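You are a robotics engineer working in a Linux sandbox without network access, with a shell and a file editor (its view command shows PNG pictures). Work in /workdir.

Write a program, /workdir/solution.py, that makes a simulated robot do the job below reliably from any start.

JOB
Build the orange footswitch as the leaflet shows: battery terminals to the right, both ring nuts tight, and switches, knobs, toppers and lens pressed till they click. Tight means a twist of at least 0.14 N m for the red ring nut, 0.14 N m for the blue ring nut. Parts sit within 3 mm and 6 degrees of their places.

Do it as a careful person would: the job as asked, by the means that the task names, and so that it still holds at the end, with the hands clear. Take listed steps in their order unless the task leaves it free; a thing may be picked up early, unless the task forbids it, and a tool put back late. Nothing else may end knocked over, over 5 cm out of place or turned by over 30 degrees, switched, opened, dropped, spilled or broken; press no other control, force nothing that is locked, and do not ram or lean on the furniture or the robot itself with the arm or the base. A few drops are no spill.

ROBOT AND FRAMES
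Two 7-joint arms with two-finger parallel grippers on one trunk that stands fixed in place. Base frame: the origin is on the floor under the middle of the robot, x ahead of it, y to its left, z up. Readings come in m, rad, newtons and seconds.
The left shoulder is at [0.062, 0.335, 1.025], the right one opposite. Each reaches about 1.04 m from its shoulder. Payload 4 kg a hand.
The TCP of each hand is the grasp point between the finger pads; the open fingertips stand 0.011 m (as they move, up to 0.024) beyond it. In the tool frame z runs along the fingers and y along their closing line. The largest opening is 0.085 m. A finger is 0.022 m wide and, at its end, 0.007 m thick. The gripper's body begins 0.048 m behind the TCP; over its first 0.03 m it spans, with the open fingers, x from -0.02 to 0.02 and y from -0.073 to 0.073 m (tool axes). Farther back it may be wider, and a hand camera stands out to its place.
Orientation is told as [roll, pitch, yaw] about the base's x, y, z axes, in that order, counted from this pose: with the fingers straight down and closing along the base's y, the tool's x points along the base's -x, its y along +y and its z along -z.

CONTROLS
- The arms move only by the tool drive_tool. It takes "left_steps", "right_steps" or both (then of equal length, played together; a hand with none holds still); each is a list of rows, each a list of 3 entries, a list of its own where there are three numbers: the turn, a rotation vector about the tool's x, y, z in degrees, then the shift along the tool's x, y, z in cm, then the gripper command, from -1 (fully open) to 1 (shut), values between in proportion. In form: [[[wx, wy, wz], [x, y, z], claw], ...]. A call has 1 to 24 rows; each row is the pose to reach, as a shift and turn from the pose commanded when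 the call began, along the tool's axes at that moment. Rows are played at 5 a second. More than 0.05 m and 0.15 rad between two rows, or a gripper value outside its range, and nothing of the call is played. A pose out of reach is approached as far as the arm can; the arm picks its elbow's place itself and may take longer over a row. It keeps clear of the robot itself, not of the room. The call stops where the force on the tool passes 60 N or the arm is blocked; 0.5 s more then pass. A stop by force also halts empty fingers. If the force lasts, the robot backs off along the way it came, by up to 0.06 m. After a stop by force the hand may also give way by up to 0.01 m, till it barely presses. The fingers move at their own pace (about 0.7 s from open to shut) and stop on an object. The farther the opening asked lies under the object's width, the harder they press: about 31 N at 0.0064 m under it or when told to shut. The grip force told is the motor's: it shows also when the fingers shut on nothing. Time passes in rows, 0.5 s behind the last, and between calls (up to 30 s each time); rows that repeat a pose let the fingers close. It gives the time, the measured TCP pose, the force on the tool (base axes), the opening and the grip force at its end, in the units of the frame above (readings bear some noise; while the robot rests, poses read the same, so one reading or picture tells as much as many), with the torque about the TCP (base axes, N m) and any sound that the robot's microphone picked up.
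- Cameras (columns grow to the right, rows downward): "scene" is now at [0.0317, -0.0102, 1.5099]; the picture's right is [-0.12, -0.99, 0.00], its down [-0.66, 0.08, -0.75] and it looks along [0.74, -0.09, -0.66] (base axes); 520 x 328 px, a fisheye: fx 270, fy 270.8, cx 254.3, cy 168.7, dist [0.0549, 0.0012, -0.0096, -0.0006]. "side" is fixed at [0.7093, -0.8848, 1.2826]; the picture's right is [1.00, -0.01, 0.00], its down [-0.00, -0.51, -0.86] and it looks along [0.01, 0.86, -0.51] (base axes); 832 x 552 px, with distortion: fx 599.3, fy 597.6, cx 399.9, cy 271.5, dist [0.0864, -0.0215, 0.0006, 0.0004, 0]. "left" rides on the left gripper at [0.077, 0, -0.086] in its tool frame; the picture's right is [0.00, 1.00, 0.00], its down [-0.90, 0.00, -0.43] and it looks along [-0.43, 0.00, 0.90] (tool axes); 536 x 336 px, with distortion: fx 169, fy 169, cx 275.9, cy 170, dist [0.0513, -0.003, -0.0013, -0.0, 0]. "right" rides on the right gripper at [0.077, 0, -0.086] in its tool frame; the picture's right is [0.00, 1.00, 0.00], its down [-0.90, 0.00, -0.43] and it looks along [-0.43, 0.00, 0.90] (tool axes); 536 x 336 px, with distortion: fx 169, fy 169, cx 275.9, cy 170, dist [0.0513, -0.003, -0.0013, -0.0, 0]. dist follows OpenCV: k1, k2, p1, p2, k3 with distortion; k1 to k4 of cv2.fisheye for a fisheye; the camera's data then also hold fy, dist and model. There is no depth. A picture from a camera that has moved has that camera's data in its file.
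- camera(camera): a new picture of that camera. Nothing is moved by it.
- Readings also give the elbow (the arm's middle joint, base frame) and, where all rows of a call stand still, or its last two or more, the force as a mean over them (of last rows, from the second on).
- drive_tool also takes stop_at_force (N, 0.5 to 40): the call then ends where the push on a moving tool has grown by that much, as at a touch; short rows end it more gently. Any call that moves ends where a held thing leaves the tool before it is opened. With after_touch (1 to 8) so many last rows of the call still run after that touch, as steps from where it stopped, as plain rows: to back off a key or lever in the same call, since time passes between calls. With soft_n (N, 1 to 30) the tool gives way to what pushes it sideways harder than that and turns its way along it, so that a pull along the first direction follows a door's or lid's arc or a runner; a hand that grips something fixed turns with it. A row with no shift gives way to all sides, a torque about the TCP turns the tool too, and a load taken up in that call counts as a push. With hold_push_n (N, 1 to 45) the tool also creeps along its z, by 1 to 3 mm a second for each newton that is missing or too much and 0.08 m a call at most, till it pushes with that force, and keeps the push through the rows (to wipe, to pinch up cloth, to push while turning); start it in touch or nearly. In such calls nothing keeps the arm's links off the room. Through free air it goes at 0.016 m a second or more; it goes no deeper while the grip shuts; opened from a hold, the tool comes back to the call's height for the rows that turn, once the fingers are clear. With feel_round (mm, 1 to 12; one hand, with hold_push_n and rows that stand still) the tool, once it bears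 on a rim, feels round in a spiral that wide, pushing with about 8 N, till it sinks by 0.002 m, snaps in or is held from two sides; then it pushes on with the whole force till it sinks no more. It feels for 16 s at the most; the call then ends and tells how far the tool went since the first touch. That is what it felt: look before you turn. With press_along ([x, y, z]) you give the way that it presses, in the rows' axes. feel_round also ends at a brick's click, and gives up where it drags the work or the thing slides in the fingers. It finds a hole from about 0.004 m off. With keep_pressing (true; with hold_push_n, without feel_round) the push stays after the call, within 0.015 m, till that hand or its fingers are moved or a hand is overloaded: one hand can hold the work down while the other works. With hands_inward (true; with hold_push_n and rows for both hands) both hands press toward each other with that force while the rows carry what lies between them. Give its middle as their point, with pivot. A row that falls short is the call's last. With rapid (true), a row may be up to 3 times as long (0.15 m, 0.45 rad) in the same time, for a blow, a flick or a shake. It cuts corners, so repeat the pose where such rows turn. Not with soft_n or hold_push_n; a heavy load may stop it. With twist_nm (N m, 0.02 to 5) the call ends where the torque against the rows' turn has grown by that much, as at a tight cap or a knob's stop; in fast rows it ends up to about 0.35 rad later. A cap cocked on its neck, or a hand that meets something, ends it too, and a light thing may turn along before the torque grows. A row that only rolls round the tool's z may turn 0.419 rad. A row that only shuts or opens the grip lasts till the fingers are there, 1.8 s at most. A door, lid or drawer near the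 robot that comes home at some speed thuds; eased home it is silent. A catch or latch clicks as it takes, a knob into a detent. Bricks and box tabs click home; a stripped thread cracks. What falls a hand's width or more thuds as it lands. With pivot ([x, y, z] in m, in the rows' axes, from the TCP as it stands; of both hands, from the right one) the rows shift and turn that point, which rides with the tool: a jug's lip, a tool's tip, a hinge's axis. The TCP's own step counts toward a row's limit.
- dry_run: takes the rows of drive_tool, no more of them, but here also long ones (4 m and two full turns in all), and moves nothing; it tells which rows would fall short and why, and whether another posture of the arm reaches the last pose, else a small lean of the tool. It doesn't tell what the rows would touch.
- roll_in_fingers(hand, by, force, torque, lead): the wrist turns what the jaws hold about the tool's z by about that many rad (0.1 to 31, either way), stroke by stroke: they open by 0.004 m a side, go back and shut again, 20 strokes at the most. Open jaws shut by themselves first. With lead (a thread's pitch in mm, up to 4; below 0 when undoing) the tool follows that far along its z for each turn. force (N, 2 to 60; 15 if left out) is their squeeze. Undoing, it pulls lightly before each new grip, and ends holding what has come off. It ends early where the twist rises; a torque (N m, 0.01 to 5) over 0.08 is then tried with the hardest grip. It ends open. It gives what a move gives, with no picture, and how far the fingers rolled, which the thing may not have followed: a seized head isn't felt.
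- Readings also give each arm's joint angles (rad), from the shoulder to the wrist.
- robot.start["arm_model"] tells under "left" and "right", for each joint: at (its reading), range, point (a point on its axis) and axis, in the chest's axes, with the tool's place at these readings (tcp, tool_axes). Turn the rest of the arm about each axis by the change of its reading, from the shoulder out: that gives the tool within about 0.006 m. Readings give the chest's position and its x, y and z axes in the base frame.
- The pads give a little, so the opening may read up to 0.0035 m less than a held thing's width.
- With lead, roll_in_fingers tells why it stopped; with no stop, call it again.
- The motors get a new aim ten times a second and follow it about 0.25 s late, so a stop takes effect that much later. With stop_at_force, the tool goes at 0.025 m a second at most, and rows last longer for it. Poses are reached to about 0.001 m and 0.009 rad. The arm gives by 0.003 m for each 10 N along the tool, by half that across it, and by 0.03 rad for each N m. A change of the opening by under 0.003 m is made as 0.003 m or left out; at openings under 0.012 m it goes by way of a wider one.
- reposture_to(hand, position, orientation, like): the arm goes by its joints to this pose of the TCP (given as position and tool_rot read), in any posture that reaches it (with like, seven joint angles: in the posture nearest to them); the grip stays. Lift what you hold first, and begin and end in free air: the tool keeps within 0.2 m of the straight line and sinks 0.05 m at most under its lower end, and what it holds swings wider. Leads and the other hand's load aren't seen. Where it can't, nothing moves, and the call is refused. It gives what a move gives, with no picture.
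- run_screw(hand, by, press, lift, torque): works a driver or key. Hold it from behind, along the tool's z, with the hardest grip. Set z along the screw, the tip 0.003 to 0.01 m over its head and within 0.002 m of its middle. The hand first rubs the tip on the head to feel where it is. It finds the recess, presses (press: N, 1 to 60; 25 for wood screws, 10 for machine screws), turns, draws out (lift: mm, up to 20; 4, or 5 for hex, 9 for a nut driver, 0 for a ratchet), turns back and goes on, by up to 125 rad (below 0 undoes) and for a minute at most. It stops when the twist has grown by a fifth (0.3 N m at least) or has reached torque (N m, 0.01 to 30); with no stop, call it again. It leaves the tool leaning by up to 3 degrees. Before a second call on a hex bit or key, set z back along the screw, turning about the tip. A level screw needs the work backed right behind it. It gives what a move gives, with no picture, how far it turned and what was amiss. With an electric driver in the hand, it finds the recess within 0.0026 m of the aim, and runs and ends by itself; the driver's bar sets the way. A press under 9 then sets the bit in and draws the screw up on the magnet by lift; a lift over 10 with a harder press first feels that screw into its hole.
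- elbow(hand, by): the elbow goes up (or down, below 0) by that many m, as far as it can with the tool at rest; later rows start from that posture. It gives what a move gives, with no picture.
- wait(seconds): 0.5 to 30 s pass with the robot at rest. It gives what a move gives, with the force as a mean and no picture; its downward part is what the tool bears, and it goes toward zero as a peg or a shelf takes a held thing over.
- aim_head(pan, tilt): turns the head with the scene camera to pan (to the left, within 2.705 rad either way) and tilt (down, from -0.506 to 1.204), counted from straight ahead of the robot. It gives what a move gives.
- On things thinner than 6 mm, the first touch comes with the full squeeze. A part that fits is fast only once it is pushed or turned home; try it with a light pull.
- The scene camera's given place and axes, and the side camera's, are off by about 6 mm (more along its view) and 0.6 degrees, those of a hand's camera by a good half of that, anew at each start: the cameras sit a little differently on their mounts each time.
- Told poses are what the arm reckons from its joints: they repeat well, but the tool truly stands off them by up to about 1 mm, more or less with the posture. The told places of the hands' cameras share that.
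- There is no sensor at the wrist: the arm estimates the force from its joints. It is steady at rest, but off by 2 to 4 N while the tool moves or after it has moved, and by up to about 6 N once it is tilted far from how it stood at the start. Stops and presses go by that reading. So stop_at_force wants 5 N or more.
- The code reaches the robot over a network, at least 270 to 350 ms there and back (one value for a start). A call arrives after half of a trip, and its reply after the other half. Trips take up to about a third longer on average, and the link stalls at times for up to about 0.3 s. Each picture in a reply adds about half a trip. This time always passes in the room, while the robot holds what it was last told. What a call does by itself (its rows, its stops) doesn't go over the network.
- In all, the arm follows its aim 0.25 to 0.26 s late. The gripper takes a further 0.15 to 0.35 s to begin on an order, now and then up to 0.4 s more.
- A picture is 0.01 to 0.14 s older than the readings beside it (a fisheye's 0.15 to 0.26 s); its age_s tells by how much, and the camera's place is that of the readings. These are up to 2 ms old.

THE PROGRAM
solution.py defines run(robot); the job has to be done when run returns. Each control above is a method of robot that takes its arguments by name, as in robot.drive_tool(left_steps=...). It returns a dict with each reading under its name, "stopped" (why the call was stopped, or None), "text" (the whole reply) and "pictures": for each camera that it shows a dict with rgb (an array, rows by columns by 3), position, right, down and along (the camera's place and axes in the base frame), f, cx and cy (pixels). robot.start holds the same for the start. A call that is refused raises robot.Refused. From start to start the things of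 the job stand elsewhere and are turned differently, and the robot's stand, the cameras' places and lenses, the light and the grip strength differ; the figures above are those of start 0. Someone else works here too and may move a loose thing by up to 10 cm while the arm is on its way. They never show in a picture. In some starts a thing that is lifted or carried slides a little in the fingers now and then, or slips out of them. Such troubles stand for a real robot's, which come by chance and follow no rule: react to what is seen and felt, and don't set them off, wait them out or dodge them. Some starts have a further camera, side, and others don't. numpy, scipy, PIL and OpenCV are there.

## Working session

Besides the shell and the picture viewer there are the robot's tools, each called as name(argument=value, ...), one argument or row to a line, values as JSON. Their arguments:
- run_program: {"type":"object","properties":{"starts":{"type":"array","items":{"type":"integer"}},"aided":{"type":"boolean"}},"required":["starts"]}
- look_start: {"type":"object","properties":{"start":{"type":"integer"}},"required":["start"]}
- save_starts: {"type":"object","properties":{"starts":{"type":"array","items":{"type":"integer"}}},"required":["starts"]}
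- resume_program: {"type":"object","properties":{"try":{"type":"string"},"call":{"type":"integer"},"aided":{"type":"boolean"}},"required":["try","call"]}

Start 0 reads:
clock: 0.0
left_position: [0.451, 0.0857, 1.052]
left_tool_rot: [0.004, 0.002, -0.002]
left_contact_force: [0.0, 0.0, 0.0]
left_wrist_torque: [0.0, 0.0, 0.0]
left_width: 0.0853
left_gripper_force: 0.1
left_joint angles: [0.318, 0.398, -0.367, 1.367, 0.143, 1.405, 2.461]
left_elbow: [0.215, 0.2851, 1.4132]
right_position: [0.4615, -0.2871, 1.099]
right_tool_rot: [0.002, -0.002, -0.002]
right_contact_force: [0.0, 0.0, 0.0]
right_wrist_torque: [0.0, 0.0, 0.0]
right_width: 0.0853
right_gripper_force: 0.1
right_joint angles: [-0.71, 0.501, -1.34, 1.415, 0.485, 1.595, 2.555]
right_elbow: [0.2018, -0.466, 1.3969]
chest position: [0.0001, -0.0001, 1.0248]
chest axes: [[1.0, -0.0004, 0.0], [0.0004, 1.0, 0.0], [0.0, 0.0, 1.0]]
head pan, tilt: [-0.115, 0.726]
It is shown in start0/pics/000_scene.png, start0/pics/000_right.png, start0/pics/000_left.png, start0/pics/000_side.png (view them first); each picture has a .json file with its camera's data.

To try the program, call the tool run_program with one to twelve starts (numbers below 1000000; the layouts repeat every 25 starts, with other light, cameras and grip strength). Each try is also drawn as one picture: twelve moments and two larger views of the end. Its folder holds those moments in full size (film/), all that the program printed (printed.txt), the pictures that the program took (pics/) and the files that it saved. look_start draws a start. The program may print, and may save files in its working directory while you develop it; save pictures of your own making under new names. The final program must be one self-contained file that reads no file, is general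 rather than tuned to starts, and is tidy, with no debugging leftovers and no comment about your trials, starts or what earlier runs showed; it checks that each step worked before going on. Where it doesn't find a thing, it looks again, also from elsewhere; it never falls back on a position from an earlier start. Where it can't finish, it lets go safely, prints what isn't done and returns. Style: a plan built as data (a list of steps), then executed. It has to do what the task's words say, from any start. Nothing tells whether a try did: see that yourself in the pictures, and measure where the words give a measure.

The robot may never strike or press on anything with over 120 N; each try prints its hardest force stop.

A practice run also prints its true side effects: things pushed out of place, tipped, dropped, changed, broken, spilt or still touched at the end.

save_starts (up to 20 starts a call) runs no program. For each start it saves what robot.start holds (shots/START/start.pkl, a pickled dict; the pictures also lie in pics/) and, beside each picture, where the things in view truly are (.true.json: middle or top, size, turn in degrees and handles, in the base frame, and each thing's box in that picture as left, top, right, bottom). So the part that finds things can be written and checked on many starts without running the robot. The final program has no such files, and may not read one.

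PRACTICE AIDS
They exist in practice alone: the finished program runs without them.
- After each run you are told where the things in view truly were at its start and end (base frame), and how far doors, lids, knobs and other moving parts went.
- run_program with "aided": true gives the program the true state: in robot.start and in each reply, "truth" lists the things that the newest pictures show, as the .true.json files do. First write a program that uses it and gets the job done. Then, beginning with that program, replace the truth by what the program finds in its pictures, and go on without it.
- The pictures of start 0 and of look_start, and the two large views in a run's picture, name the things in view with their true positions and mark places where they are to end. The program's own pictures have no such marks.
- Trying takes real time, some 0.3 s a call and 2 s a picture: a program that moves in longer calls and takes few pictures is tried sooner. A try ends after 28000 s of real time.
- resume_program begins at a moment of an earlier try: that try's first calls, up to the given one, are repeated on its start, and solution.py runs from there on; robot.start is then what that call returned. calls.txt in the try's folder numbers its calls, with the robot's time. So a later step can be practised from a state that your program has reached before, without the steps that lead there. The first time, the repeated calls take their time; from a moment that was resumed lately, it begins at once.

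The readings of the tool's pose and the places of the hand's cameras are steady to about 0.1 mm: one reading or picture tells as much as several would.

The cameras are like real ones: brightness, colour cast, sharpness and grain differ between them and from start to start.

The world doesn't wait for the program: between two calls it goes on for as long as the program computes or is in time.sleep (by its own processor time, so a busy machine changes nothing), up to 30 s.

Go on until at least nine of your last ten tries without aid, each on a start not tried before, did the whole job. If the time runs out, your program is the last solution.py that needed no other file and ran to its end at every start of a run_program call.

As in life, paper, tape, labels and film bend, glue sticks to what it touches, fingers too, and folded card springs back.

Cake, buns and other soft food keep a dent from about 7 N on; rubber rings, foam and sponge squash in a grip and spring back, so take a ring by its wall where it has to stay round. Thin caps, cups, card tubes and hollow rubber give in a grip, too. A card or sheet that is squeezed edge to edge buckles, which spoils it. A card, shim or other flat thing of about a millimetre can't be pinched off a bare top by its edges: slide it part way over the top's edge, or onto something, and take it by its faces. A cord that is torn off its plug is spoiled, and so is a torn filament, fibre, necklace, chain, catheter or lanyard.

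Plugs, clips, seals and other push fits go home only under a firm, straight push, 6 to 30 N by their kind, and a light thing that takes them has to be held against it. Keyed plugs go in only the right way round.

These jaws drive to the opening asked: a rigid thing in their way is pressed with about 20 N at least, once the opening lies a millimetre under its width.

```bash
cd /workdir; ls -laR . | head -50; cat start0/pics/*.json; nproc; free -g; python3 -c "import numpy, scipy, cv2, PIL; print(numpy.__version__, scipy.__version__, cv2.__version__, PIL.__version__)"; pip list 2>/dev/null
```

```text
.:
total 16
drwxr-xr-x  4 agent agent 4096 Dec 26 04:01 .
drwxr-xr-x 22 root  root  4096 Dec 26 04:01 ..
drwxr-xr-x  2 agent agent 4096 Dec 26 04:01 pics
drwxr-xr-x  3 agent agent 4096 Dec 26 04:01 start0

./pics:
total 8
drwxr-xr-x 2 agent agent 4096 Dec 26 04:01 .
drwxr-xr-x 4 agent agent 4096 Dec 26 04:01 ..

./start0:
total 12
drwxr-xr-x 3 agent agent 4096 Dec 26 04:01 .
drwxr-xr-x 4 agent agent 4096 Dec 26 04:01 ..
drwxr-xr-x 2 agent agent 4096 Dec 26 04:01 pics

./start0/pics:
total 1436
drwxr-xr-x 2 agent agent   4096 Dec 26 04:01 .
drwxr-xr-x 3 agent agent   4096 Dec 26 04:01 ..
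-rw-r--r-- 1 agent agent    271 Jan  1  1970 000_left.json
-rw-r--r-- 1 agent agent 272199 Jan  1  1970 000_left.png
-rw-r--r-- 1 agent agent    271 Jan  1  1970 000_right.json
-rw-r--r-- 1 agent agent 283133 Jan  1  1970 000_right.png
-rw-r--r-- 1 agent agent    276 Jan  1  1970 000_scene.json
-rw-r--r-- 1 agent agent 279556 Jan  1  1970 000_scene.png
-rw-r--r-- 1 agent agent    273 Jan  1  1970 000_side.json
-rw-r--r-- 1 agent agent 598382 Jan  1  1970 000_side.png
{"position": [0.3743, 0.0852, 1.1384], "right": [0.0026, 1.0, 0.0036], "down": [0.9033, -0.0039, 0.4291], "along": [0.4291, 0.0021, -0.9033], "f": 169.0, "cx": 275.9, "cy": 170.0, "fy": 169.0, "dist": [0.0513, -0.003, -0.0013, -0.0, 0], "model": "radial", "age_s": 0.044}{"position": [0.3838, -0.2869, 1.1857], "right": [0.0024, 1.0, 0.003], "down": [0.9019, -0.0034, 0.4318], "along": [0.4319, 0.0016, -0.9019], "f": 169.0, "cx": 275.9, "cy": 170.0, "fy": 169.0, "dist": [0.0513, -0.003, -0.0013, -0.0, 0], "model": "radial", "age_s": 0.024}{"position": [0.0317, -0.0102, 1.5099], "right": [-0.1161, -0.9932, 0.0], "down": [-0.6593, 0.0771, -0.748], "along": [0.7429, -0.0868, -0.6637], "f": 270.0, "cx": 254.3, "cy": 168.7, "fy": 270.8, "dist": [0.0549, 0.0012, -0.0096, -0.0006], "model": "fisheye", "age_s": 0.188}{"position": [0.7093, -0.8848, 1.2826], "right": [1.0, -0.0075, 0.0], "down": [-0.0038, -0.5134, -0.8581], "along": [0.0064, 0.8581, -0.5134], "f": 599.3, "cx": 399.9, "cy": 271.5, "fy": 597.6, "dist": [0.0864, -0.0215, 0.0006, 0.0004, 0], "model": "radial", "age_s": 0.04}2
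               total        used        free      shared  buff/cache   available
Mem:               3           0           3           0           0           3
Swap:              0           0           0
2.3.5 1.16.1 4.12.0 12.3.0
```

View /workdir/start0/pics/000_scene.png

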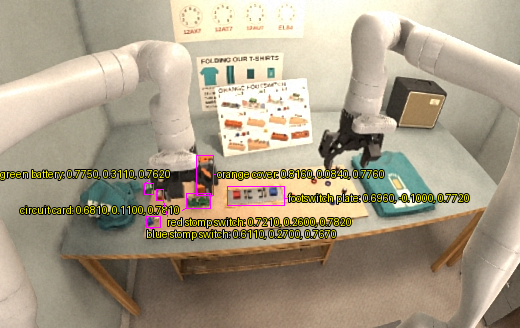

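View /workdir/start0/pics/000_right.png

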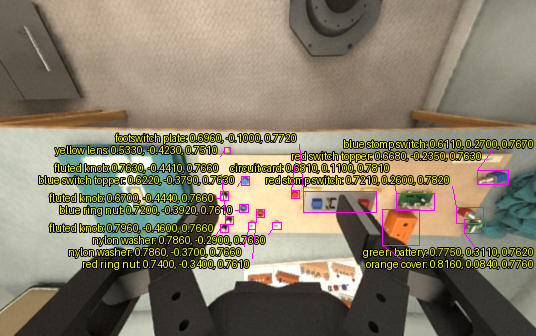

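View /workdir/start0/pics/000_left.png

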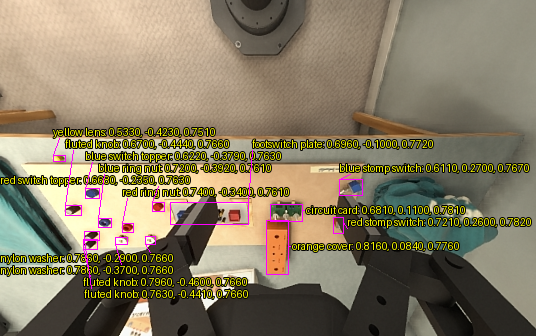

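View /workdir/start0/pics/000_side.png

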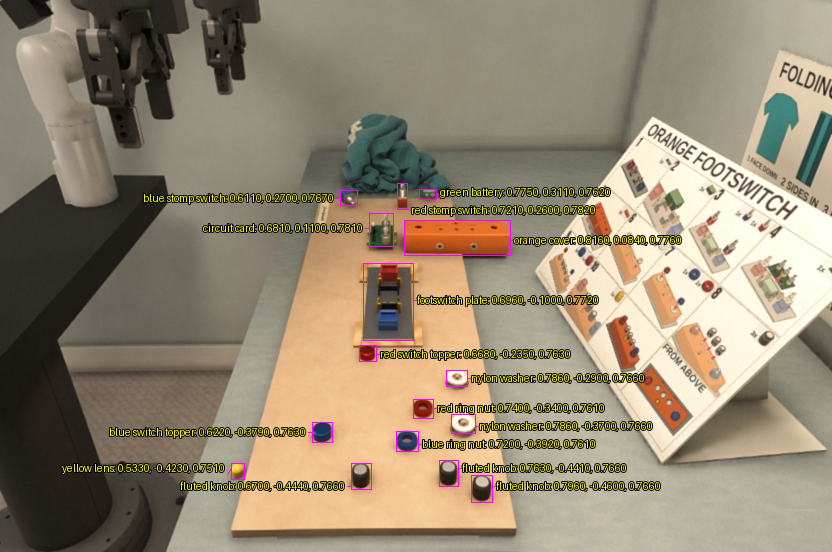

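save_starts(
  starts=[0,1,2,3,4,5,6,7,8,9,10,11,12,13,14,15,16,17,18,19],
)

```text
shots/0: start.pkl, pics/000_scene.true.json, pics/000_right.true.json, pics/000_left.true.json, pics/000_side.true.json
shots/1: start.pkl, pics/000_scene.true.json, pics/000_right.true.json, pics/000_left.true.json, pics/000_side.true.json
shots/2: start.pkl, pics/000_scene.true.json, pics/000_right.true.json, pics/000_left.true.json, pics/000_side.true.json
shots/3: start.pkl, pics/000_scene.true.json, pics/000_right.true.json, pics/000_left.true.json, pics/000_side.true.json
shots/4: start.pkl, pics/000_scene.true.json, pics/000_right.true.json, pics/000_left.true.json, pics/000_side.true.json
shots/5: start.pkl, pics/000_scene.true.json, pics/000_right.true.json, pics/000_left.true.json, pics/000_side.true.json
shots/6: start.pkl, pics/000_scene.true.json, pics/000_right.true.json, pics/000_left.true.json, pics/000_side.true.json
shots/7: start.pkl, pics/000_scene.true.json, pics/000_right.true.json, pics/000_left.true.json, pics/000_side.true.json
shots/8: start.pkl, pics/000_scene.true.json, pics/000_right.true.json, pics/000_left.true.json, pics/000_side.true.json
shots/9: start.pkl, pics/000_scene.true.json, pics/000_right.true.json, pics/000_left.true.json, pics/000_side.true.json
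shots/10: start.pkl, pics/000_scene.true.json, pics/000_right.true.json, pics/000_left.true.json, pics/000_side.true.json
shots/11: start.pkl, pics/000_scene.true.json, pics/000_right.true.json, pics/000_left.true.json, pics/000_side.true.json
shots/12: start.pkl, pics/000_scene.true.json, pics/000_right.true.json, pics/000_left.true.json, pics/000_side.true.json
shots/13: start.pkl, pics/000_scene.true.json, pics/000_right.true.json, pics/000_left.true.json, pics/000_side.true.json
shots/14: start.pkl, pics/000_scene.true.json, pics/000_right.true.json, pics/000_left.true.json, pics/000_side.true.json
shots/15: start.pkl, pics/000_scene.true.json, pics/000_right.true.json, pics/000_left.true.json, pics/000_side.true.json
shots/16: start.pkl, pics/000_scene.true.json, pics/000_right.true.json, pics/000_left.true.json, pics/000_side.true.json
shots/17: start.pkl, pics/000_scene.true.json, pics/000_right.true.json, pics/000_left.true.json, pics/000_side.true.json
shots/18: start.pkl, pics/000_scene.true.json, pics/000_right.true.json, pics/000_left.true.json, pics/000_side.true.json
shots/19: start.pkl, pics/000_scene.true.json, pics/000_right.true.json, pics/000_left.true.json, pics/000_side.true.json
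```

save_starts(
  starts=[20,21,22,23,24],
)

```text
shots/20: start.pkl, pics/000_scene.true.json, pics/000_right.true.json, pics/000_left.true.json, pics/000_side.true.json
shots/21: start.pkl, pics/000_scene.true.json, pics/000_right.true.json, pics/000_left.true.json, pics/000_side.true.json
shots/22: start.pkl, pics/000_scene.true.json, pics/000_right.true.json, pics/000_left.true.json, pics/000_side.true.json
shots/23: start.pkl, pics/000_scene.true.json, pics/000_right.true.json, pics/000_left.true.json, pics/000_side.true.json
shots/24: start.pkl, pics/000_scene.true.json, pics/000_right.true.json, pics/000_left.true.json, pics/000_side.true.json
```

```bash
cd /workdir; ls -R shots/0; cat shots/0/pics/000_side.true.json; python3 -c "
import pickle
d=pickle.load(open('shots/0/start.pkl','rb'))
for k,v in d.items():
    if k=='pictures':
        for c,p in v.items(): print(c,{a:(b.shape if a=='rgb' else b) for a,b in p.items()})
    else: print(k,':',v)
"
```

```text
shots/0:
pics
start.pkl

shots/0/pics:
000_left.json
000_left.png
000_left.true.json
000_right.json
000_right.png
000_right.true.json
000_scene.json
000_scene.png
000_scene.true.json
000_side.json
000_side.png
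000_side.true.json
{"time_s": 0.0, "things": [{"name": "green battery", "centre": [0.775, 0.311, 0.762], "size": [0.049, 0.026, 0.017], "yaw": -77.0, "tilt": 19, "foot_top_z": [0.745, 0.779], "box": [419, 189, 436, 199]}, {"name": "nylon washer", "centre": [0.786, -0.29, 0.766], "size": [0.027, 0.027, 0.002], "yaw": -90.0, "tilt": 0, "foot_top_z": [0.765, 0.767], "box": [446, 370, 467, 386]}, {"name": "nylon washer", "centre": [0.786, -0.37, 0.766], "size": [0.027, 0.027, 0.002], "yaw": -90.0, "tilt": 0, "foot_top_z": [0.765, 0.767], "box": [451, 414, 475, 433]}, {"name": "circuit card", "centre": [0.681, 0.11, 0.781], "size": [0.086, 0.044, 0.032], "yaw": -90.0, "tilt": 0, "foot_top_z": [0.765, 0.797], "box": [369, 213, 393, 246]}, {"name": "orange cover", "centre": [0.816, 0.084, 0.776], "size": [0.186, 0.058, 0.039], "yaw": 179.0, "tilt": 0, "foot_top_z": [0.757, 0.796], "box": [404, 220, 510, 255]}, {"name": "red stomp switch", "centre": [0.721, 0.26, 0.782], "size": [0.021, 0.021, 0.05], "yaw": -90.0, "tilt": 0, "foot_top_z": [0.757, 0.807], "box": [397, 183, 407, 209]}, {"name": "red ring nut", "centre": [0.74, -0.34, 0.761], "size": [0.024, 0.024, 0.008], "yaw": 27.0, "tilt": 0, "foot_top_z": [0.757, 0.765], "box": [413, 399, 433, 418]}, {"name": "red switch topper", "centre": [0.668, -0.235, 0.763], "size": [0.022, 0.022, 0.012], "yaw": -77.0, "tilt": 0, "foot_top_z": [0.757, 0.769], "box": [359, 345, 376, 361]}, {"name": "blue stomp switch", "centre": [0.611, 0.27, 0.767], "size": [0.021, 0.021, 0.05], "yaw": -58.0, "tilt": 90, "foot_top_z": [0.757, 0.778], "box": [340, 190, 357, 205]}, {"name": "blue ring nut", "centre": [0.72, -0.392, 0.761], "size": [0.024, 0.024, 0.008], "yaw": -74.0, "tilt": 0, "foot_top_z": [0.757, 0.765], "box": [396, 431, 418, 451]}, {"name":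 "blue switch topper", "centre": [0.622, -0.379, 0.763], "size": [0.022, 0.022, 0.012], "yaw": 60.0, "tilt": 0, "foot_top_z": [0.757, 0.769], "box": [312, 422, 332, 442]}, {"name": "fluted knob", "centre": [0.796, -0.46, 0.766], "size": [0.019, 0.019, 0.018], "yaw": -90.0, "tilt": 0, "foot_top_z": [0.757, 0.775], "box": [471, 475, 492, 502]}, {"name": "fluted knob", "centre": [0.763, -0.441, 0.766], "size": [0.019, 0.019, 0.018], "yaw": -170.0, "tilt": 0, "foot_top_z": [0.757, 0.775], "box": [439, 460, 458, 486]}, {"name": "fluted knob", "centre": [0.67, -0.444, 0.766], "size": [0.019, 0.019, 0.018], "yaw": 32.0, "tilt": 0, "foot_top_z": [0.757, 0.775], "box": [351, 463, 371, 489]}, {"name": "yellow lens", "centre": [0.533, -0.423, 0.751], "size": [0.013, 0.013, 0.013], "yaw": 23.0, "tilt": 0, "foot_top_z": [0.745, 0.758], "box": [231, 463, 244, 479]}, {"name": "footswitch plate", "centre": [0.696, -0.1, 0.772], "size": [0.206, 0.072, 0.031], "yaw": -90.0, "tilt": 0, "foot_top_z": [0.757, 0.788], "box": [363, 263, 413, 340]}]}stopped : None
text : clock: 0.0
left_position: [0.451, 0.0857, 1.052]
left_tool_rot: [0.004, 0.002, -0.002]
left_contact_force: [0.0, 0.0, 0.0]
left_wrist_torque: [0.0, 0.0, 0.0]
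left_width: 0.0853
left_gripper_force: 0.1
left_joint angles: [0.318, 0.398, -0.367, 1.367, 0.143, 1.405, 2.461]
left_elbow: [0.215, 0.2851, 1.4132]
right_position: [0.4615, -0.2871, 1.099]
right_tool_rot: [0.002, -0.002, -0.002]
right_contact_force: [0.0, 0.0, 0.0]
right_wrist_torque: [0.0, 0.0, 0.0]
right_width: 0.0853
right_gripper_force: 0.1
right_joint angles: [-0.71, 0.501, -1.34, 1.415, 0.485, 1.595, 2.555]
right_elbow: [0.2018, -0.466, 1.3969]
chest position: [0.0001, -0.0001, 1.0248]
chest axes: [[1.0, -0.0004, 0.0], [0.0004, 1.0, 0.0], [0.0, 0.0, 1.0]]
head pan, tilt: [-0.115, 0.726]
clock : 0.0
left_position : [0.451, 0.0857, 1.052]
left_tool_rot : [0.004, 0.002, -0.002]
left_contact_force : [0.0, 0.0, 0.0]
left_wrist_torque : [0.0, 0.0, 0.0]
left_width : 0.0853
left_gripper_force : 0.1
left_joint angles : [0.318, 0.398, -0.367, 1.367, 0.143, 1.405, 2.461]
left_elbow : [0.215, 0.2851, 1.4132]
right_position : [0.4615, -0.2871, 1.099]
right_tool_rot : [0.002, -0.002, -0.002]
right_contact_force : [0.0, 0.0, 0.0]
right_wrist_torque : [0.0, 0.0, 0.0]
right_width : 0.0853
right_gripper_force : 0.1
right_joint angles : [-0.71, 0.501, -1.34, 1.415, 0.485, 1.595, 2.555]
right_elbow : [0.2018, -0.466, 1.3969]
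chest position : [0.0001, -0.0001, 1.0248]
chest axes : [[1.0, -0.0004, 0.0], [0.0004, 1.0, 0.0], [0.0, 0.0, 1.0]]
head pan, tilt : [-0.115, 0.726]
scene {'position': array([ 0.0317, -0.0102,  1.5099]), 'right': array([-0.1161, -0.9932,  0.    ]), 'down': array([-0.6593,  0.0771, -0.748 ]), 'along': array([ 0.7429, -0.0868, -0.6637]), 'f': 270.0, 'cx': 254.3, 'cy': 168.7, 'fy': 270.8, 'dist': array([ 0.0549,  0.0012, -0.0096, -0.0006]), 'model': 'fisheye', 'age_s': 0.188, 'rgb': (328, 520, 3)}
right {'position': array([ 0.3838, -0.2869,  1.1857]), 'right': array([0.0024, 1.    , 0.003 ]), 'down': array([ 0.9019, -0.0034,  0.4318]), 'along': array([ 0.4319,  0.0016, -0.9019]), 'f': 169.0, 'cx': 275.9, 'cy': 170.0, 'fy': 169.0, 'dist': array([ 0.0513, -0.003 , -0.0013, -0.    ,  0.    ]), 'model': 'radial', 'age_s': 0.024, 'rgb': (336, 536, 3)}
left {'position': array([0.3743, 0.0852, 1.1384]), 'right': array([0.0026, 1.    , 0.0036]), 'down': array([ 0.9033, -0.0039,  0.4291]), 'along': array([ 0.4291,  0.0021, -0.9033]), 'f': 169.0, 'cx': 275.9, 'cy': 170.0, 'fy': 169.0, 'dist': array([ 0.0513, -0.003 , -0.0013, -0.    ,  0.    ]), 'model': 'radial', 'age_s': 0.044, 'rgb': (336, 536, 3)}
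side {'position': array([ 0.7093, -0.8848,  1.2826]), 'right': array([ 1.    , -0.0075,  0.    ]), 'down': array([-0.0038, -0.5134, -0.8581]), 'along': array([ 0.0064,  0.8581, -0.5134]), 'f': 599.3, 'cx': 399.9, 'cy': 271.5, 'fy': 597.6, 'dist': array([ 0.0864, -0.0215,  0.0006,  0.0004,  0.    ]), 'model': 'radial', 'age_s': 0.04, 'rgb': (552, 832, 3)}
arm_model : {'left': {'at': [0.31678, 0.39881, -0.36722, 1.36677, 0.14329, 1.40499, 2.46126], 'range': [[-3.05433, 3.05433], [-2.19911, 2.19911], [-3.05433, 3.05433], [0.03491, 2.53073], [-3.05433, 3.05433], [-2.04204, 2.04204], [-3.05433, 3.05433]], 'point': [[0.06, 0.33, -0.1284], [0.0617, 0.3351, 0.0], [0.1413, 0.3157, 0.1939], [0.2151, 0.2853, 0.3886], [0.3708, 0.1508, 0.3545], [0.4517, 0.0849, 0.3367], [0.4513, 0.0853, 0.1692]], 'axis': [[0.0, 0.0, -1.0], [0.3116, 0.9502, 0.0], [0.369, -0.121, 0.9215], [0.6052, 0.7838, -0.1394], [0.7655, -0.621, -0.1682], [0.6302, 0.7765, 0.0013], [-0.0017, 0.003, -1.0]], 'slides': [False, False, False, False, False, False, False], 'tcp': [0.4511, 0.0857, 0.0272], 'tool_axes': [[-1.0, 0.0015, 0.0017], [0.0015, 1.0, 0.003], [-0.0017, 0.003, -1.0]]}, 'right': {'at': [-0.70948, 0.50091, -1.34041, 1.41564, 0.48573, 1.59541, 2.55464], 'range': [[-3.05433, 3.05433], [-2.19911, 2.19911], [-3.05433, 3.05433], [0.03491, 2.53073], [-3.05433, 3.05433], [-2.04204, 2.04204], [-3.05433, 3.05433]], 'point': [[0.06, -0.33, -0.1284], [0.0565, -0.3341, 0.0], [0.129, -0.4047, 0.1845], [0.2025, -0.4659, 0.3721], [0.3729, -0.3461, 0.3807], [0.4611, -0.2874, 0.3836], [0.4612, -0.2869, 0.2161]], 'axis': [[0.0, 0.0, 1.0], [0.6515, 0.7587, 0.0], [-0.3643, 0.3129, -0.8772], [-0.499, 0.7296, 0.4675], [-0.8331, -0.5524, -0.0271], [-0.5527, 0.8334, 0.0009], [-0.0016, -0.0021, 1.0]], 'slides': [False, False, False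, False, False, False, False], 'tcp': [0.4615, -0.2866, 0.0741], 'tool_axes': [[-1.0, 0.0014, -0.0016], [0.0014, 1.0, 0.0021], [0.0016, 0.0021, -1.0]]}}
```

View /workdir/shots/0/pics/000_side.png

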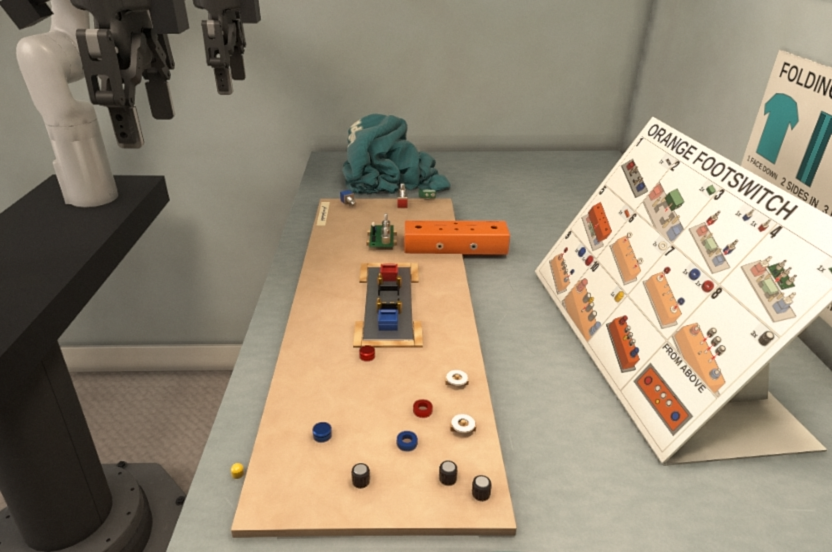

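```bash
cd /workdir; mkdir -p dev; cat > dev/truth.py <<'E'
import json,glob,pickle,numpy as np
def truth(s):
    out=[]
    for c in ['side','scene','left','right']:
        try: t=json.load(open(f'/workdir/shots/{s}/pics/000_{c}.true.json'))
        except FileNotFoundError: continue
        for th in t['things']:
            if not any(o['name']==th['name'] and o['centre']==th['centre'] for o in out): out.append(th)
    return sorted(out,key=lambda t:t['name'])
if __name__=='__main__':
  for s in range(25):
    d=pickle.load(open(f'/workdir/shots/{s}/start.pkl','rb'))
    print('---',s,list(d['pictures']),d['left_position'],d['right_position'],d['chest position'],d['chest axes'][0])
    for t in truth(s):
        print('   %-20s'%t['name'],t['centre'],t['size'],t['yaw'],t['tilt'],t['foot_top_z'], {k:v for k,v in t.items() if k not in ('name','centre','size','yaw','tilt','foot_top_z','box')} or '')
E
python3 dev/truth.py > dev/truth.txt; head -120 dev/truth.txt; grep -- --- dev/truth.txt
```

```text
--- 0 ['scene', 'right', 'left', 'side'] [0.451, 0.0857, 1.052] [0.4615, -0.2871, 1.099] [0.0001, -0.0001, 1.0248] [1.0, -0.0004, 0.0]
   blue ring nut        [0.72, -0.392, 0.761] [0.024, 0.024, 0.008] -74.0 0 [0.757, 0.765] 
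   blue stomp switch    [0.611, 0.27, 0.767] [0.021, 0.021, 0.05] -58.0 90 [0.757, 0.778] 
   blue switch topper   [0.622, -0.379, 0.763] [0.022, 0.022, 0.012] 60.0 0 [0.757, 0.769] 
   circuit card         [0.681, 0.11, 0.781] [0.086, 0.044, 0.032] -90.0 0 [0.765, 0.797] 
   fluted knob          [0.796, -0.46, 0.766] [0.019, 0.019, 0.018] -90.0 0 [0.757, 0.775] 
   fluted knob          [0.763, -0.441, 0.766] [0.019, 0.019, 0.018] -170.0 0 [0.757, 0.775] 
   fluted knob          [0.67, -0.444, 0.766] [0.019, 0.019, 0.018] 32.0 0 [0.757, 0.775] 
   footswitch plate     [0.696, -0.1, 0.772] [0.206, 0.072, 0.031] -90.0 0 [0.757, 0.788] 
   green battery        [0.775, 0.311, 0.762] [0.049, 0.026, 0.017] -77.0 19 [0.745, 0.779] 
   nylon washer         [0.786, -0.29, 0.766] [0.027, 0.027, 0.002] -90.0 0 [0.765, 0.767] 
   nylon washer         [0.786, -0.37, 0.766] [0.027, 0.027, 0.002] -90.0 0 [0.765, 0.767] 
   orange cover         [0.816, 0.084, 0.776] [0.186, 0.058, 0.039] 179.0 0 [0.757, 0.796] 
   red ring nut         [0.74, -0.34, 0.761] [0.024, 0.024, 0.008] 27.0 0 [0.757, 0.765] 
   red stomp switch     [0.721, 0.26, 0.782] [0.021, 0.021, 0.05] -90.0 0 [0.757, 0.807] 
   red switch topper    [0.668, -0.235, 0.763] [0.022, 0.022, 0.012] -77.0 0 [0.757, 0.769] 
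   yellow lens          [0.533, -0.423, 0.751] [0.013, 0.013, 0.013] 23.0 0 [0.745, 0.758] 
--- 1 ['scene', 'right', 'left', 'side'] [0.5295, 0.1203, 1.0171] [0.481, -0.2535, 1.0546] [-0.0, 0.0002, 1.0248] [1.0, -0.0004, 0.0]
   blue ring nut        [0.73, -0.353, 0.761] [0.024, 0.024, 0.008] 139.0 0 [0.757, 0.765] 
   blue stomp switch    [0.675, 0.302, 0.767] [0.021, 0.021, 0.05] 82.0 90 [0.757, 0.778] 
   blue switch topper   [0.68, -0.316, 0.763] [0.022, 0.022, 0.012] 132.0 0 [0.757, 0.769] 
   circuit card         [0.681, 0.11, 0.781] [0.086, 0.044, 0.032] -90.0 0 [0.765, 0.797] 
   fluted knob          [0.819, -0.471, 0.766] [0.019, 0.019, 0.018] 72.0 0 [0.757, 0.775] 
   fluted knob          [0.718, -0.43, 0.766] [0.019, 0.019, 0.018] 84.0 0 [0.757, 0.775] 
   fluted knob          [0.637, -0.427, 0.766] [0.019, 0.019, 0.018] 103.0 0 [0.757, 0.775] 
   footswitch plate     [0.696, -0.1, 0.772] [0.206, 0.072, 0.031] -90.0 0 [0.757, 0.788] 
   green battery        [0.817, 0.249, 0.765] [0.049, 0.026, 0.017] 113.0 0 [0.757, 0.774] 
   nylon washer         [0.786, -0.29, 0.766] [0.027, 0.027, 0.002] -90.0 0 [0.765, 0.767] 
   nylon washer         [0.786, -0.37, 0.766] [0.027, 0.027, 0.002] -90.0 0 [0.765, 0.767] 
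   orange cover         [0.859, -0.004, 0.773] [0.186, 0.058, 0.039] 4.0 5 [0.745, 0.802] 
   red ring nut         [0.721, -0.264, 0.761] [0.024, 0.024, 0.008] 165.0 0 [0.757, 0.765] 
   red stomp switch     [0.756, 0.269, 0.767] [0.021, 0.021, 0.05] 65.0 90 [0.757, 0.778] 
   red switch topper    [0.637, -0.236, 0.763] [0.022, 0.022, 0.012] 121.0 0 [0.757, 0.769] 
   yellow lens          [0.513, -0.426, 0.751] [0.013, 0.013, 0.013] -54.0 87 [0.743, 0.76] 
--- 2 ['scene', 'right', 'left', 'side'] [0.5396, 0.0626, 1.0731] [0.473, -0.2678, 1.0501] [-0.0, -0.0001, 1.0246] [1.0, -0.0004, 0.0]
   blue ring nut        [0.698, -0.4, 0.761] [0.024, 0.024, 0.008] 82.0 0 [0.757, 0.765] 
   blue stomp switch    [0.579, 0.278, 0.767] [0.021, 0.021, 0.05] -151.0 90 [0.757, 0.778] 
   blue switch topper   [0.627, -0.401, 0.763] [0.022, 0.022, 0.012] 16.0 0 [0.757, 0.769] 
   circuit card         [0.681, 0.11, 0.781] [0.086, 0.044, 0.032] -90.0 0 [0.765, 0.797] 
   fluted knob          [0.82, -0.465, 0.766] [0.019, 0.019, 0.018] -131.0 0 [0.757, 0.775] 
   fluted knob          [0.775, -0.443, 0.766] [0.019, 0.019, 0.018] 179.0 0 [0.757, 0.775] 
   fluted knob          [0.652, -0.474, 0.766] [0.019, 0.019, 0.018] 72.0 0 [0.757, 0.775] 
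   footswitch plate     [0.696, -0.1, 0.772] [0.206, 0.072, 0.031] -90.0 0 [0.757, 0.788] 
   green battery        [0.786, 0.255, 0.765] [0.049, 0.026, 0.017] -90.0 0 [0.757, 0.774] 
   nylon washer         [0.786, -0.29, 0.766] [0.027, 0.027, 0.002] -90.0 0 [0.765, 0.767] 
   nylon washer         [0.786, -0.37, 0.766] [0.027, 0.027, 0.002] -90.0 0 [0.765, 0.767] 
   orange cover         [0.889, -0.094, 0.764] [0.186, 0.058, 0.039] 85.0 0 [0.745, 0.784] 
   red ring nut         [0.678, -0.242, 0.761] [0.024, 0.024, 0.008] -148.0 0 [0.757, 0.765] 
   red stomp switch     [0.76, 0.332, 0.755] [0.021, 0.021, 0.05] 73.0 90 [0.745, 0.766] 
   red switch topper    [0.648, -0.317, 0.763] [0.022, 0.022, 0.012] -33.0 0 [0.757, 0.769] 
   yellow lens          [0.549, -0.467, 0.763] [0.013, 0.013, 0.013] 118.0 0 [0.757, 0.77] 
--- 3 ['scene', 'right', 'left', 'side'] [0.5238, 0.1425, 1.0201] [0.4662, -0.2788, 1.0319] [0.0001, 0.0001, 1.0249] [1.0, -0.0004, 0.0]
   blue ring nut        [0.721, -0.27, 0.761] [0.024, 0.024, 0.008] -90.0 0 [0.757, 0.765] 
   blue stomp switch    [0.588, 0.327, 0.767] [0.021, 0.021, 0.05] 32.0 90 [0.757, 0.778] 
   blue switch topper   [0.62, -0.262, 0.763] [0.022, 0.022, 0.012] 128.0 0 [0.757, 0.769] 
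   circuit card         [0.681, 0.21, 0.781] [0.086, 0.044, 0.032] -90.0 0 [0.765, 0.797] 
   fluted knob          [0.779, -0.34, 0.766] [0.019, 0.019, 0.018] 148.0 0 [0.757, 0.775] 
   fluted knob          [0.723, -0.361, 0.766] [0.019, 0.019, 0.018] 30.0 0 [0.757, 0.775] 
   fluted knob          [0.686, -0.36, 0.766] [0.019, 0.019, 0.018] -90.0 0 [0.757, 0.775] 
   footswitch plate     [0.696, 0.0, 0.772] [0.206, 0.072, 0.031] -90.0 0 [0.757, 0.788] 
   green battery        [0.759, 0.411, 0.762] [0.049, 0.026, 0.017] -64.0 19 [0.745, 0.779] 
   nylon washer         [0.786, -0.19, 0.766] [0.027, 0.027, 0.002] -90.0 0 [0.765, 0.767] 
   nylon washer         [0.786, -0.27, 0.766] [0.027, 0.027, 0.002] -90.0 0 [0.765, 0.767] 
   orange cover         [0.797, 0.144, 0.776] [0.186, 0.058, 0.039] -101.0 0 [0.757, 0.796] 
   red ring nut         [0.741, -0.208, 0.761] [0.024, 0.024, 0.008] -143.0 0 [0.757, 0.765] 
   red stomp switch     [0.691, 0.363, 0.767] [0.021, 0.021, 0.05] 166.0 90 [0.757, 0.778] 
   red switch topper    [0.607, -0.193, 0.763] [0.022, 0.022, 0.012] -86.0 0 [0.757, 0.769] 
   yellow lens          [0.646, -0.337, 0.763] [0.013, 0.013, 0.013] 25.0 0 [0.757, 0.77] 
--- 4 ['scene', 'right', 'left', 'side'] [0.4544, 0.0698, 1.0722] [0.4983, -0.311, 1.0382] [-0.0, -0.0, 1.0248] [1.0, 0.0, 0.0]
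   blue ring nut        [0.721, -0.37, 0.761] [0.024, 0.024, 0.008] -90.0 0 [0.757, 0.765] 
   blue stomp switch    [0.558, 0.213, 0.767] [0.021, 0.021, 0.05] 174.0 90 [0.757, 0.778] 
   blue switch topper   [0.645, -0.392, 0.763] [0.022, 0.022, 0.012] -176.0 0 [0.757, 0.769] 
   circuit card         [0.681, 0.11, 0.781] [0.086, 0.044, 0.032] -90.0 0 [0.765, 0.797] 
   fluted knob          [0.779, -0.423, 0.766] [0.019, 0.019, 0.018] -173.0 0 [0.757, 0.775] 
   fluted knob          [0.741, -0.46, 0.766] [0.019, 0.019, 0.018] -90.0 0 [0.757, 0.775] 
   fluted knob          [0.663, -0.447, 0.766] [0.019, 0.019, 0.018] -60.0 0 [0.757, 0.775] 
   footswitch plate     [0.696, -0.1, 0.772] [0.206, 0.072, 0.031] -90.0 0 [0.757, 0.788] 
   green battery        [0.795, 0.295, 0.765] [0.049, 0.026, 0.017] 78.0 0 [0.757, 0.774] 
   nylon washer         [0.786, -0.29, 0.766] [0.027, 0.027, 0.002] -90.0 0 [0.765, 0.767] 
   nylon washer         [0.786, -0.37, 0.766] [0.027, 0.027, 0.002] -90.0 0 [0.765, 0.767] 
   orange cover         [0.86, 0.207, 0.773] [0.186, 0.058, 0.039] -13.0 5 [0.745, 0.802] 
   red ring nut         [0.688, -0.277, 0.761] [0.024, 0.024, 0.008] -9.0 0 [0.757, 0.765] 
   red stomp switch     [0.664, 0.289, 0.767] [0.021, 0.021, 0.05] 48.0 90 [0.757, 0.778] 
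   red switch topper    [0.609, -0.341, 0.763] [0.022, 0.022, 0.012] 46.0 0 [0.757, 0.769] 
   yellow lens          [0.594, -0.473, 0.763] [0.013, 0.013, 0.013] -167.0 0 [0.757, 0.77] 
--- 5 ['scene', 'right', 'left', 'side'] [0.3733, 0.0453, 1.06] [0.4762, -0.3566, 1.0182] [-0.0001, -0.0, 1.0248] [1.0, -0.0004, 0.0]
   blue ring nut        [0.712, -0.319, 0.761] [0.024, 0.024, 0.008] 158.0 0 [0.757, 0.765] 
   blue stomp switch    [0.617, 0.245, 0.767] [0.021, 0.021, 0.05] 45.0 90 [0.757, 0.778] 
   blue switch topper   [0.581, -0.337, 0.763] [0.022, 0.022, 0.012] 173.0 0 [0.757, 0.769] 
   circuit card         [0.681, 0.11, 0.781] [0.086, 0.044, 0.032] -90.0 0 [0.765, 0.797] 
   fluted knob          [0.802, -0.422, 0.766] [0.019, 0.019, 0.018] 119.0 0 [0.757, 0.775] 
   fluted knob          [0.741, -0.46, 0.766] [0.019, 0.019, 0.018] -90.0 0 [0.757, 0.775] 
   fluted knob          [0.722, -0.412, 0.766] [0.019, 0.019, 0.018] 19.0 0 [0.757, 0.775] 
   footswitch plate     [0.696, -0.1, 0.772] [0.206, 0.072, 0.031] -90.0 0 [0.757, 0.788] 
   green battery        [0.786, 0.255, 0.765] [0.049, 0.026, 0.017] -90.0 0 [0.757, 0.774] 
   nylon washer         [0.786, -0.29, 0.766] [0.027, 0.027, 0.002] -90.0 0 [0.765, 0.767] 
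   nylon washer         [0.786, -0.37, 0.766] [0.027, 0.027, 0.002] -90.0 0 [0.765, 0.767] 
   orange cover         [0.608, 0.106, 0.776] [0.186, 0.058, 0.039] -93.0 0 [0.757, 0.796] 
   red ring nut         [0.703, -0.268, 0.761] [0.024, 0.024, 0.008] 169.0 0 [0.757, 0.765] 
   red stomp switch     [0.689, 0.3, 0.767] [0.021, 0.021, 0.05] 90.0 90 [0.757, 0.778] 
   red switch topper    [0.55, -0.24, 0.763] [0.022, 0.022, 0.012] -31.0 0 [0.757, 0.769] 
   yellow lens          [0.644, -0.43, 0.763] [0.013, 0.013, 0.013] 44.0 0 [0.757, 0.77] 
--- 6 ['scene', 'right', 'left', 'side'] [0.4336, 0.1534, 1.0656] [0.4918, -0.2313, 1.0556] [0.0001, 0.0001, 1.0248] [1.0, -0.0004, 0.0]
   blue ring nut        [0.657, -0.299, 0.761] [0.024, 0.024, 0.008] 113.0 0 [0.757, 0.765] 
   blue stomp switch    [0.571, 0.289, 0.767] [0.021, 0.021, 0.05] 84.0 90 [0.757, 0.778] 
   blue switch topper   [0.59, -0.235, 0.763] [0.022, 0.022, 0.012] 148.0 0 [0.757, 0.769] 
   circuit card         [0.681, 0.16, 0.781] [0.086, 0.044, 0.032] -90.0 0 [0.765, 0.797] 
   fluted knob          [0.796, -0.41, 0.766] [0.019, 0.019, 0.018] -90.0 0 [0.757, 0.775] 
   fluted knob          [0.753, -0.377, 0.766] [0.019, 0.019, 0.018] 97.0 0 [0.757, 0.775] 
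   fluted knob          [0.686, -0.41, 0.766] [0.019, 0.019, 0.018] -90.0 0 [0.757, 0.775] 
   footswitch plate     [0.696, -0.05, 0.772] [0.206, 0.072, 0.031] -90.0 0 [0.757, 0.788] 
   green battery        [0.766, 0.296, 0.765] [0.049, 0.026, 0.017] -133.0 0 [0.757, 0.774] 
   nylon washer         [0.786, -0.24, 0.766] [0.027, 0.027, 0.002] -90.0 0 [0.765, 0.767] 
   nylon washer         [0.786, -0.32, 0.766] [0.027, 0.027, 0.002] -90.0 0 [0.765, 0.767] 
   orange cover         [0.851, 0.104, 0.771] [0.186, 0.058, 0.039] 89.0 14 [0.745, 0.797] 
   red ring nut         [0.682, -0.188, 0.761] [0.024, 0.024, 0.008] -111.0 0 [0.757, 0.765] 
   red stomp switch     [0.756, 0.367, 0.759] [0.021, 0.021, 0.05] 42.0 83 [0.745, 0.772] 
   red switch topper    [0.618, -0.191, 0.763] [0.022, 0.022, 0.012] -39.0 0 [0.757, 0.769] 
   yellow lens          [0.555, -0.379, 0.763] [0.013, 0.013, 0.013] -139.0 0 [0.757, 0.77] 
--- 7 ['scene', 'right', 'left', 'side'] [0.4431, 0.1222, 1.0406] [0.4587, -0.292, 1.0261] [0.0001, 0.0001, 1.0247] [1.0, -0.0004, 0.0]
--- 0 ['scene', 'right', 'left', 'side'] [0.451, 0.0857, 1.052] [0.4615, -0.2871, 1.099] [0.0001, -0.0001, 1.0248] [1.0, -0.0004, 0.0]
--- 1 ['scene', 'right', 'left', 'side'] [0.5295, 0.1203, 1.0171] [0.481, -0.2535, 1.0546] [-0.0, 0.0002, 1.0248] [1.0, -0.0004, 0.0]
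--- 2 ['scene', 'right', 'left', 'side'] [0.5396, 0.0626, 1.0731] [0.473, -0.2678, 1.0501] [-0.0, -0.0001, 1.0246] [1.0, -0.0004, 0.0]
--- 3 ['scene', 'right', 'left', 'side'] [0.5238, 0.1425, 1.0201] [0.4662, -0.2788, 1.0319] [0.0001, 0.0001, 1.0249] [1.0, -0.0004, 0.0]
--- 4 ['scene', 'right', 'left', 'side'] [0.4544, 0.0698, 1.0722] [0.4983, -0.311, 1.0382] [-0.0, -0.0, 1.0248] [1.0, 0.0, 0.0]
--- 5 ['scene', 'right', 'left', 'side'] [0.3733, 0.0453, 1.06] [0.4762, -0.3566, 1.0182] [-0.0001, -0.0, 1.0248] [1.0, -0.0004, 0.0]
--- 6 ['scene', 'right', 'left', 'side'] [0.4336, 0.1534, 1.0656] [0.4918, -0.2313, 1.0556] [0.0001, 0.0001, 1.0248] [1.0, -0.0004, 0.0]
--- 7 ['scene', 'right', 'left', 'side'] [0.4431, 0.1222, 1.0406] [0.4587, -0.292, 1.0261] [0.0001, 0.0001, 1.0247] [1.0, -0.0004, 0.0]
--- 8 ['scene', 'right', 'left', 'side'] [0.4279, 0.1683, 1.0683] [0.4962, -0.2216, 1.0343] [-0.0003, 0.0001, 1.0248] [1.0, -0.0004, 0.0]
--- 9 ['scene', 'right', 'left', 'side'] [0.5098, 0.1883, 1.0374] [0.4562, -0.2949, 1.0686] [0.0001, -0.0001, 1.0247] [1.0, -0.0004, 0.0]
--- 10 ['scene', 'right', 'left', 'side'] [0.455, 0.0661, 1.0646] [0.5065, -0.3985, 1.0303] [-0.0, 0.0001, 1.0248] [1.0, -0.0004, 0.0]
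--- 11 ['scene', 'right', 'left', 'side'] [0.4386, 0.1372, 1.1005] [0.486, -0.2434, 1.01] [-0.0002, -0.0001, 1.0247] [1.0, 0.0, 0.0]
--- 12 ['scene', 'right', 'left', 'side'] [0.4417, 0.1288, 1.0398] [0.3633, -0.6927, 1.028] [-0.0001, -0.0, 1.0247] [1.0, 0.0, 0.0]
--- 13 ['scene', 'right', 'left', 'side'] [0.5124, 0.1795, 1.0106] [0.4543, -0.2989, 1.0564] [-0.0, -0.0001, 1.0247] [1.0, -0.0004, 0.0]
--- 14 ['scene', 'right', 'left', 'side'] [0.4396, 0.134, 1.058] [0.3387, -0.7108, 1.0116] [-0.0, 0.0, 1.0246] [1.0, -0.0004, 0.0]
--- 15 ['scene', 'right', 'left', 'side'] [0.5281, 0.1282, 0.9964] [0.4646, -0.2819, 1.03] [0.0001, -0.0, 1.0249] [1.0, -0.0004, 0.0]
--- 16 ['scene', 'right', 'left', 'side'] [0.4469, 0.1074, 1.0943] [0.4435, -0.3146, 1.04] [0.0002, 0.0, 1.0248] [1.0, -0.0004, 0.0]
--- 17 ['scene', 'right', 'left', 'side'] [0.4402, 0.131, 1.0479] [0.4741, -0.2668, 1.0731] [0.0001, -0.0, 1.0246] [1.0, -0.0004, 0.0]
--- 18 ['scene', 'right', 'left', 'side'] [0.508, 0.1924, 1.0493] [0.4821, -0.2496, 1.0743] [0.0001, -0.0, 1.0248] [1.0, -0.0004, 0.0]
--- 19 ['scene', 'right', 'left', 'side'] [0.4473, 0.1046, 1.0851] [0.4892, -0.2362, 1.043] [-0.0, -0.0, 1.0248] [1.0, -0.0004, 0.0]
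--- 20 ['scene', 'right', 'left', 'side'] [0.4452, 0.1143, 1.0816] [0.4531, -0.3, 1.0478] [-0.0001, -0.0, 1.0248] [1.0, -0.0004, 0.0]
--- 21 ['scene', 'right', 'left', 'side'] [0.4254, 0.174, 1.0825] [0.456, -0.2956, 1.1029] [0.0, 0.0001, 1.0249] [1.0, -0.0004, 0.0]
--- 22 ['scene', 'right', 'left', 'side'] [0.4337, 0.1522, 1.0543] [0.2824, -0.5958, 1.0836] [-0.0001, 0.0001, 1.0249] [1.0, -0.0004, 0.0]
--- 23 ['scene', 'right', 'left', 'side'] [0.4317, 0.159, 1.0515] [0.4328, -0.1559, 1.0995] [0.0001, 0.0001, 1.0249] [1.0, -0.0004, 0.0]
--- 24 ['scene', 'right', 'left', 'side'] [0.4371, 0.1436, 1.095] [0.4739, -0.2659, 1.0143] [-0.0, 0.0002, 1.0246] [1.0, -0.0004, 0.0]
```

```bash
cd /workdir; python3 -c "
from PIL import Image
import os
for k in range(3):
    W=Image.new('RGB',(520*3,328*3))
    for i in range(9):
        s=k*9+i
        if s>24: break
        W.paste(Image.open(f'shots/{s}/pics/000_scene.png'),((i%3)*520,(i//3)*328))
    W.save(f'dev/m{k}.png')
"
```

```text
(no output)
```

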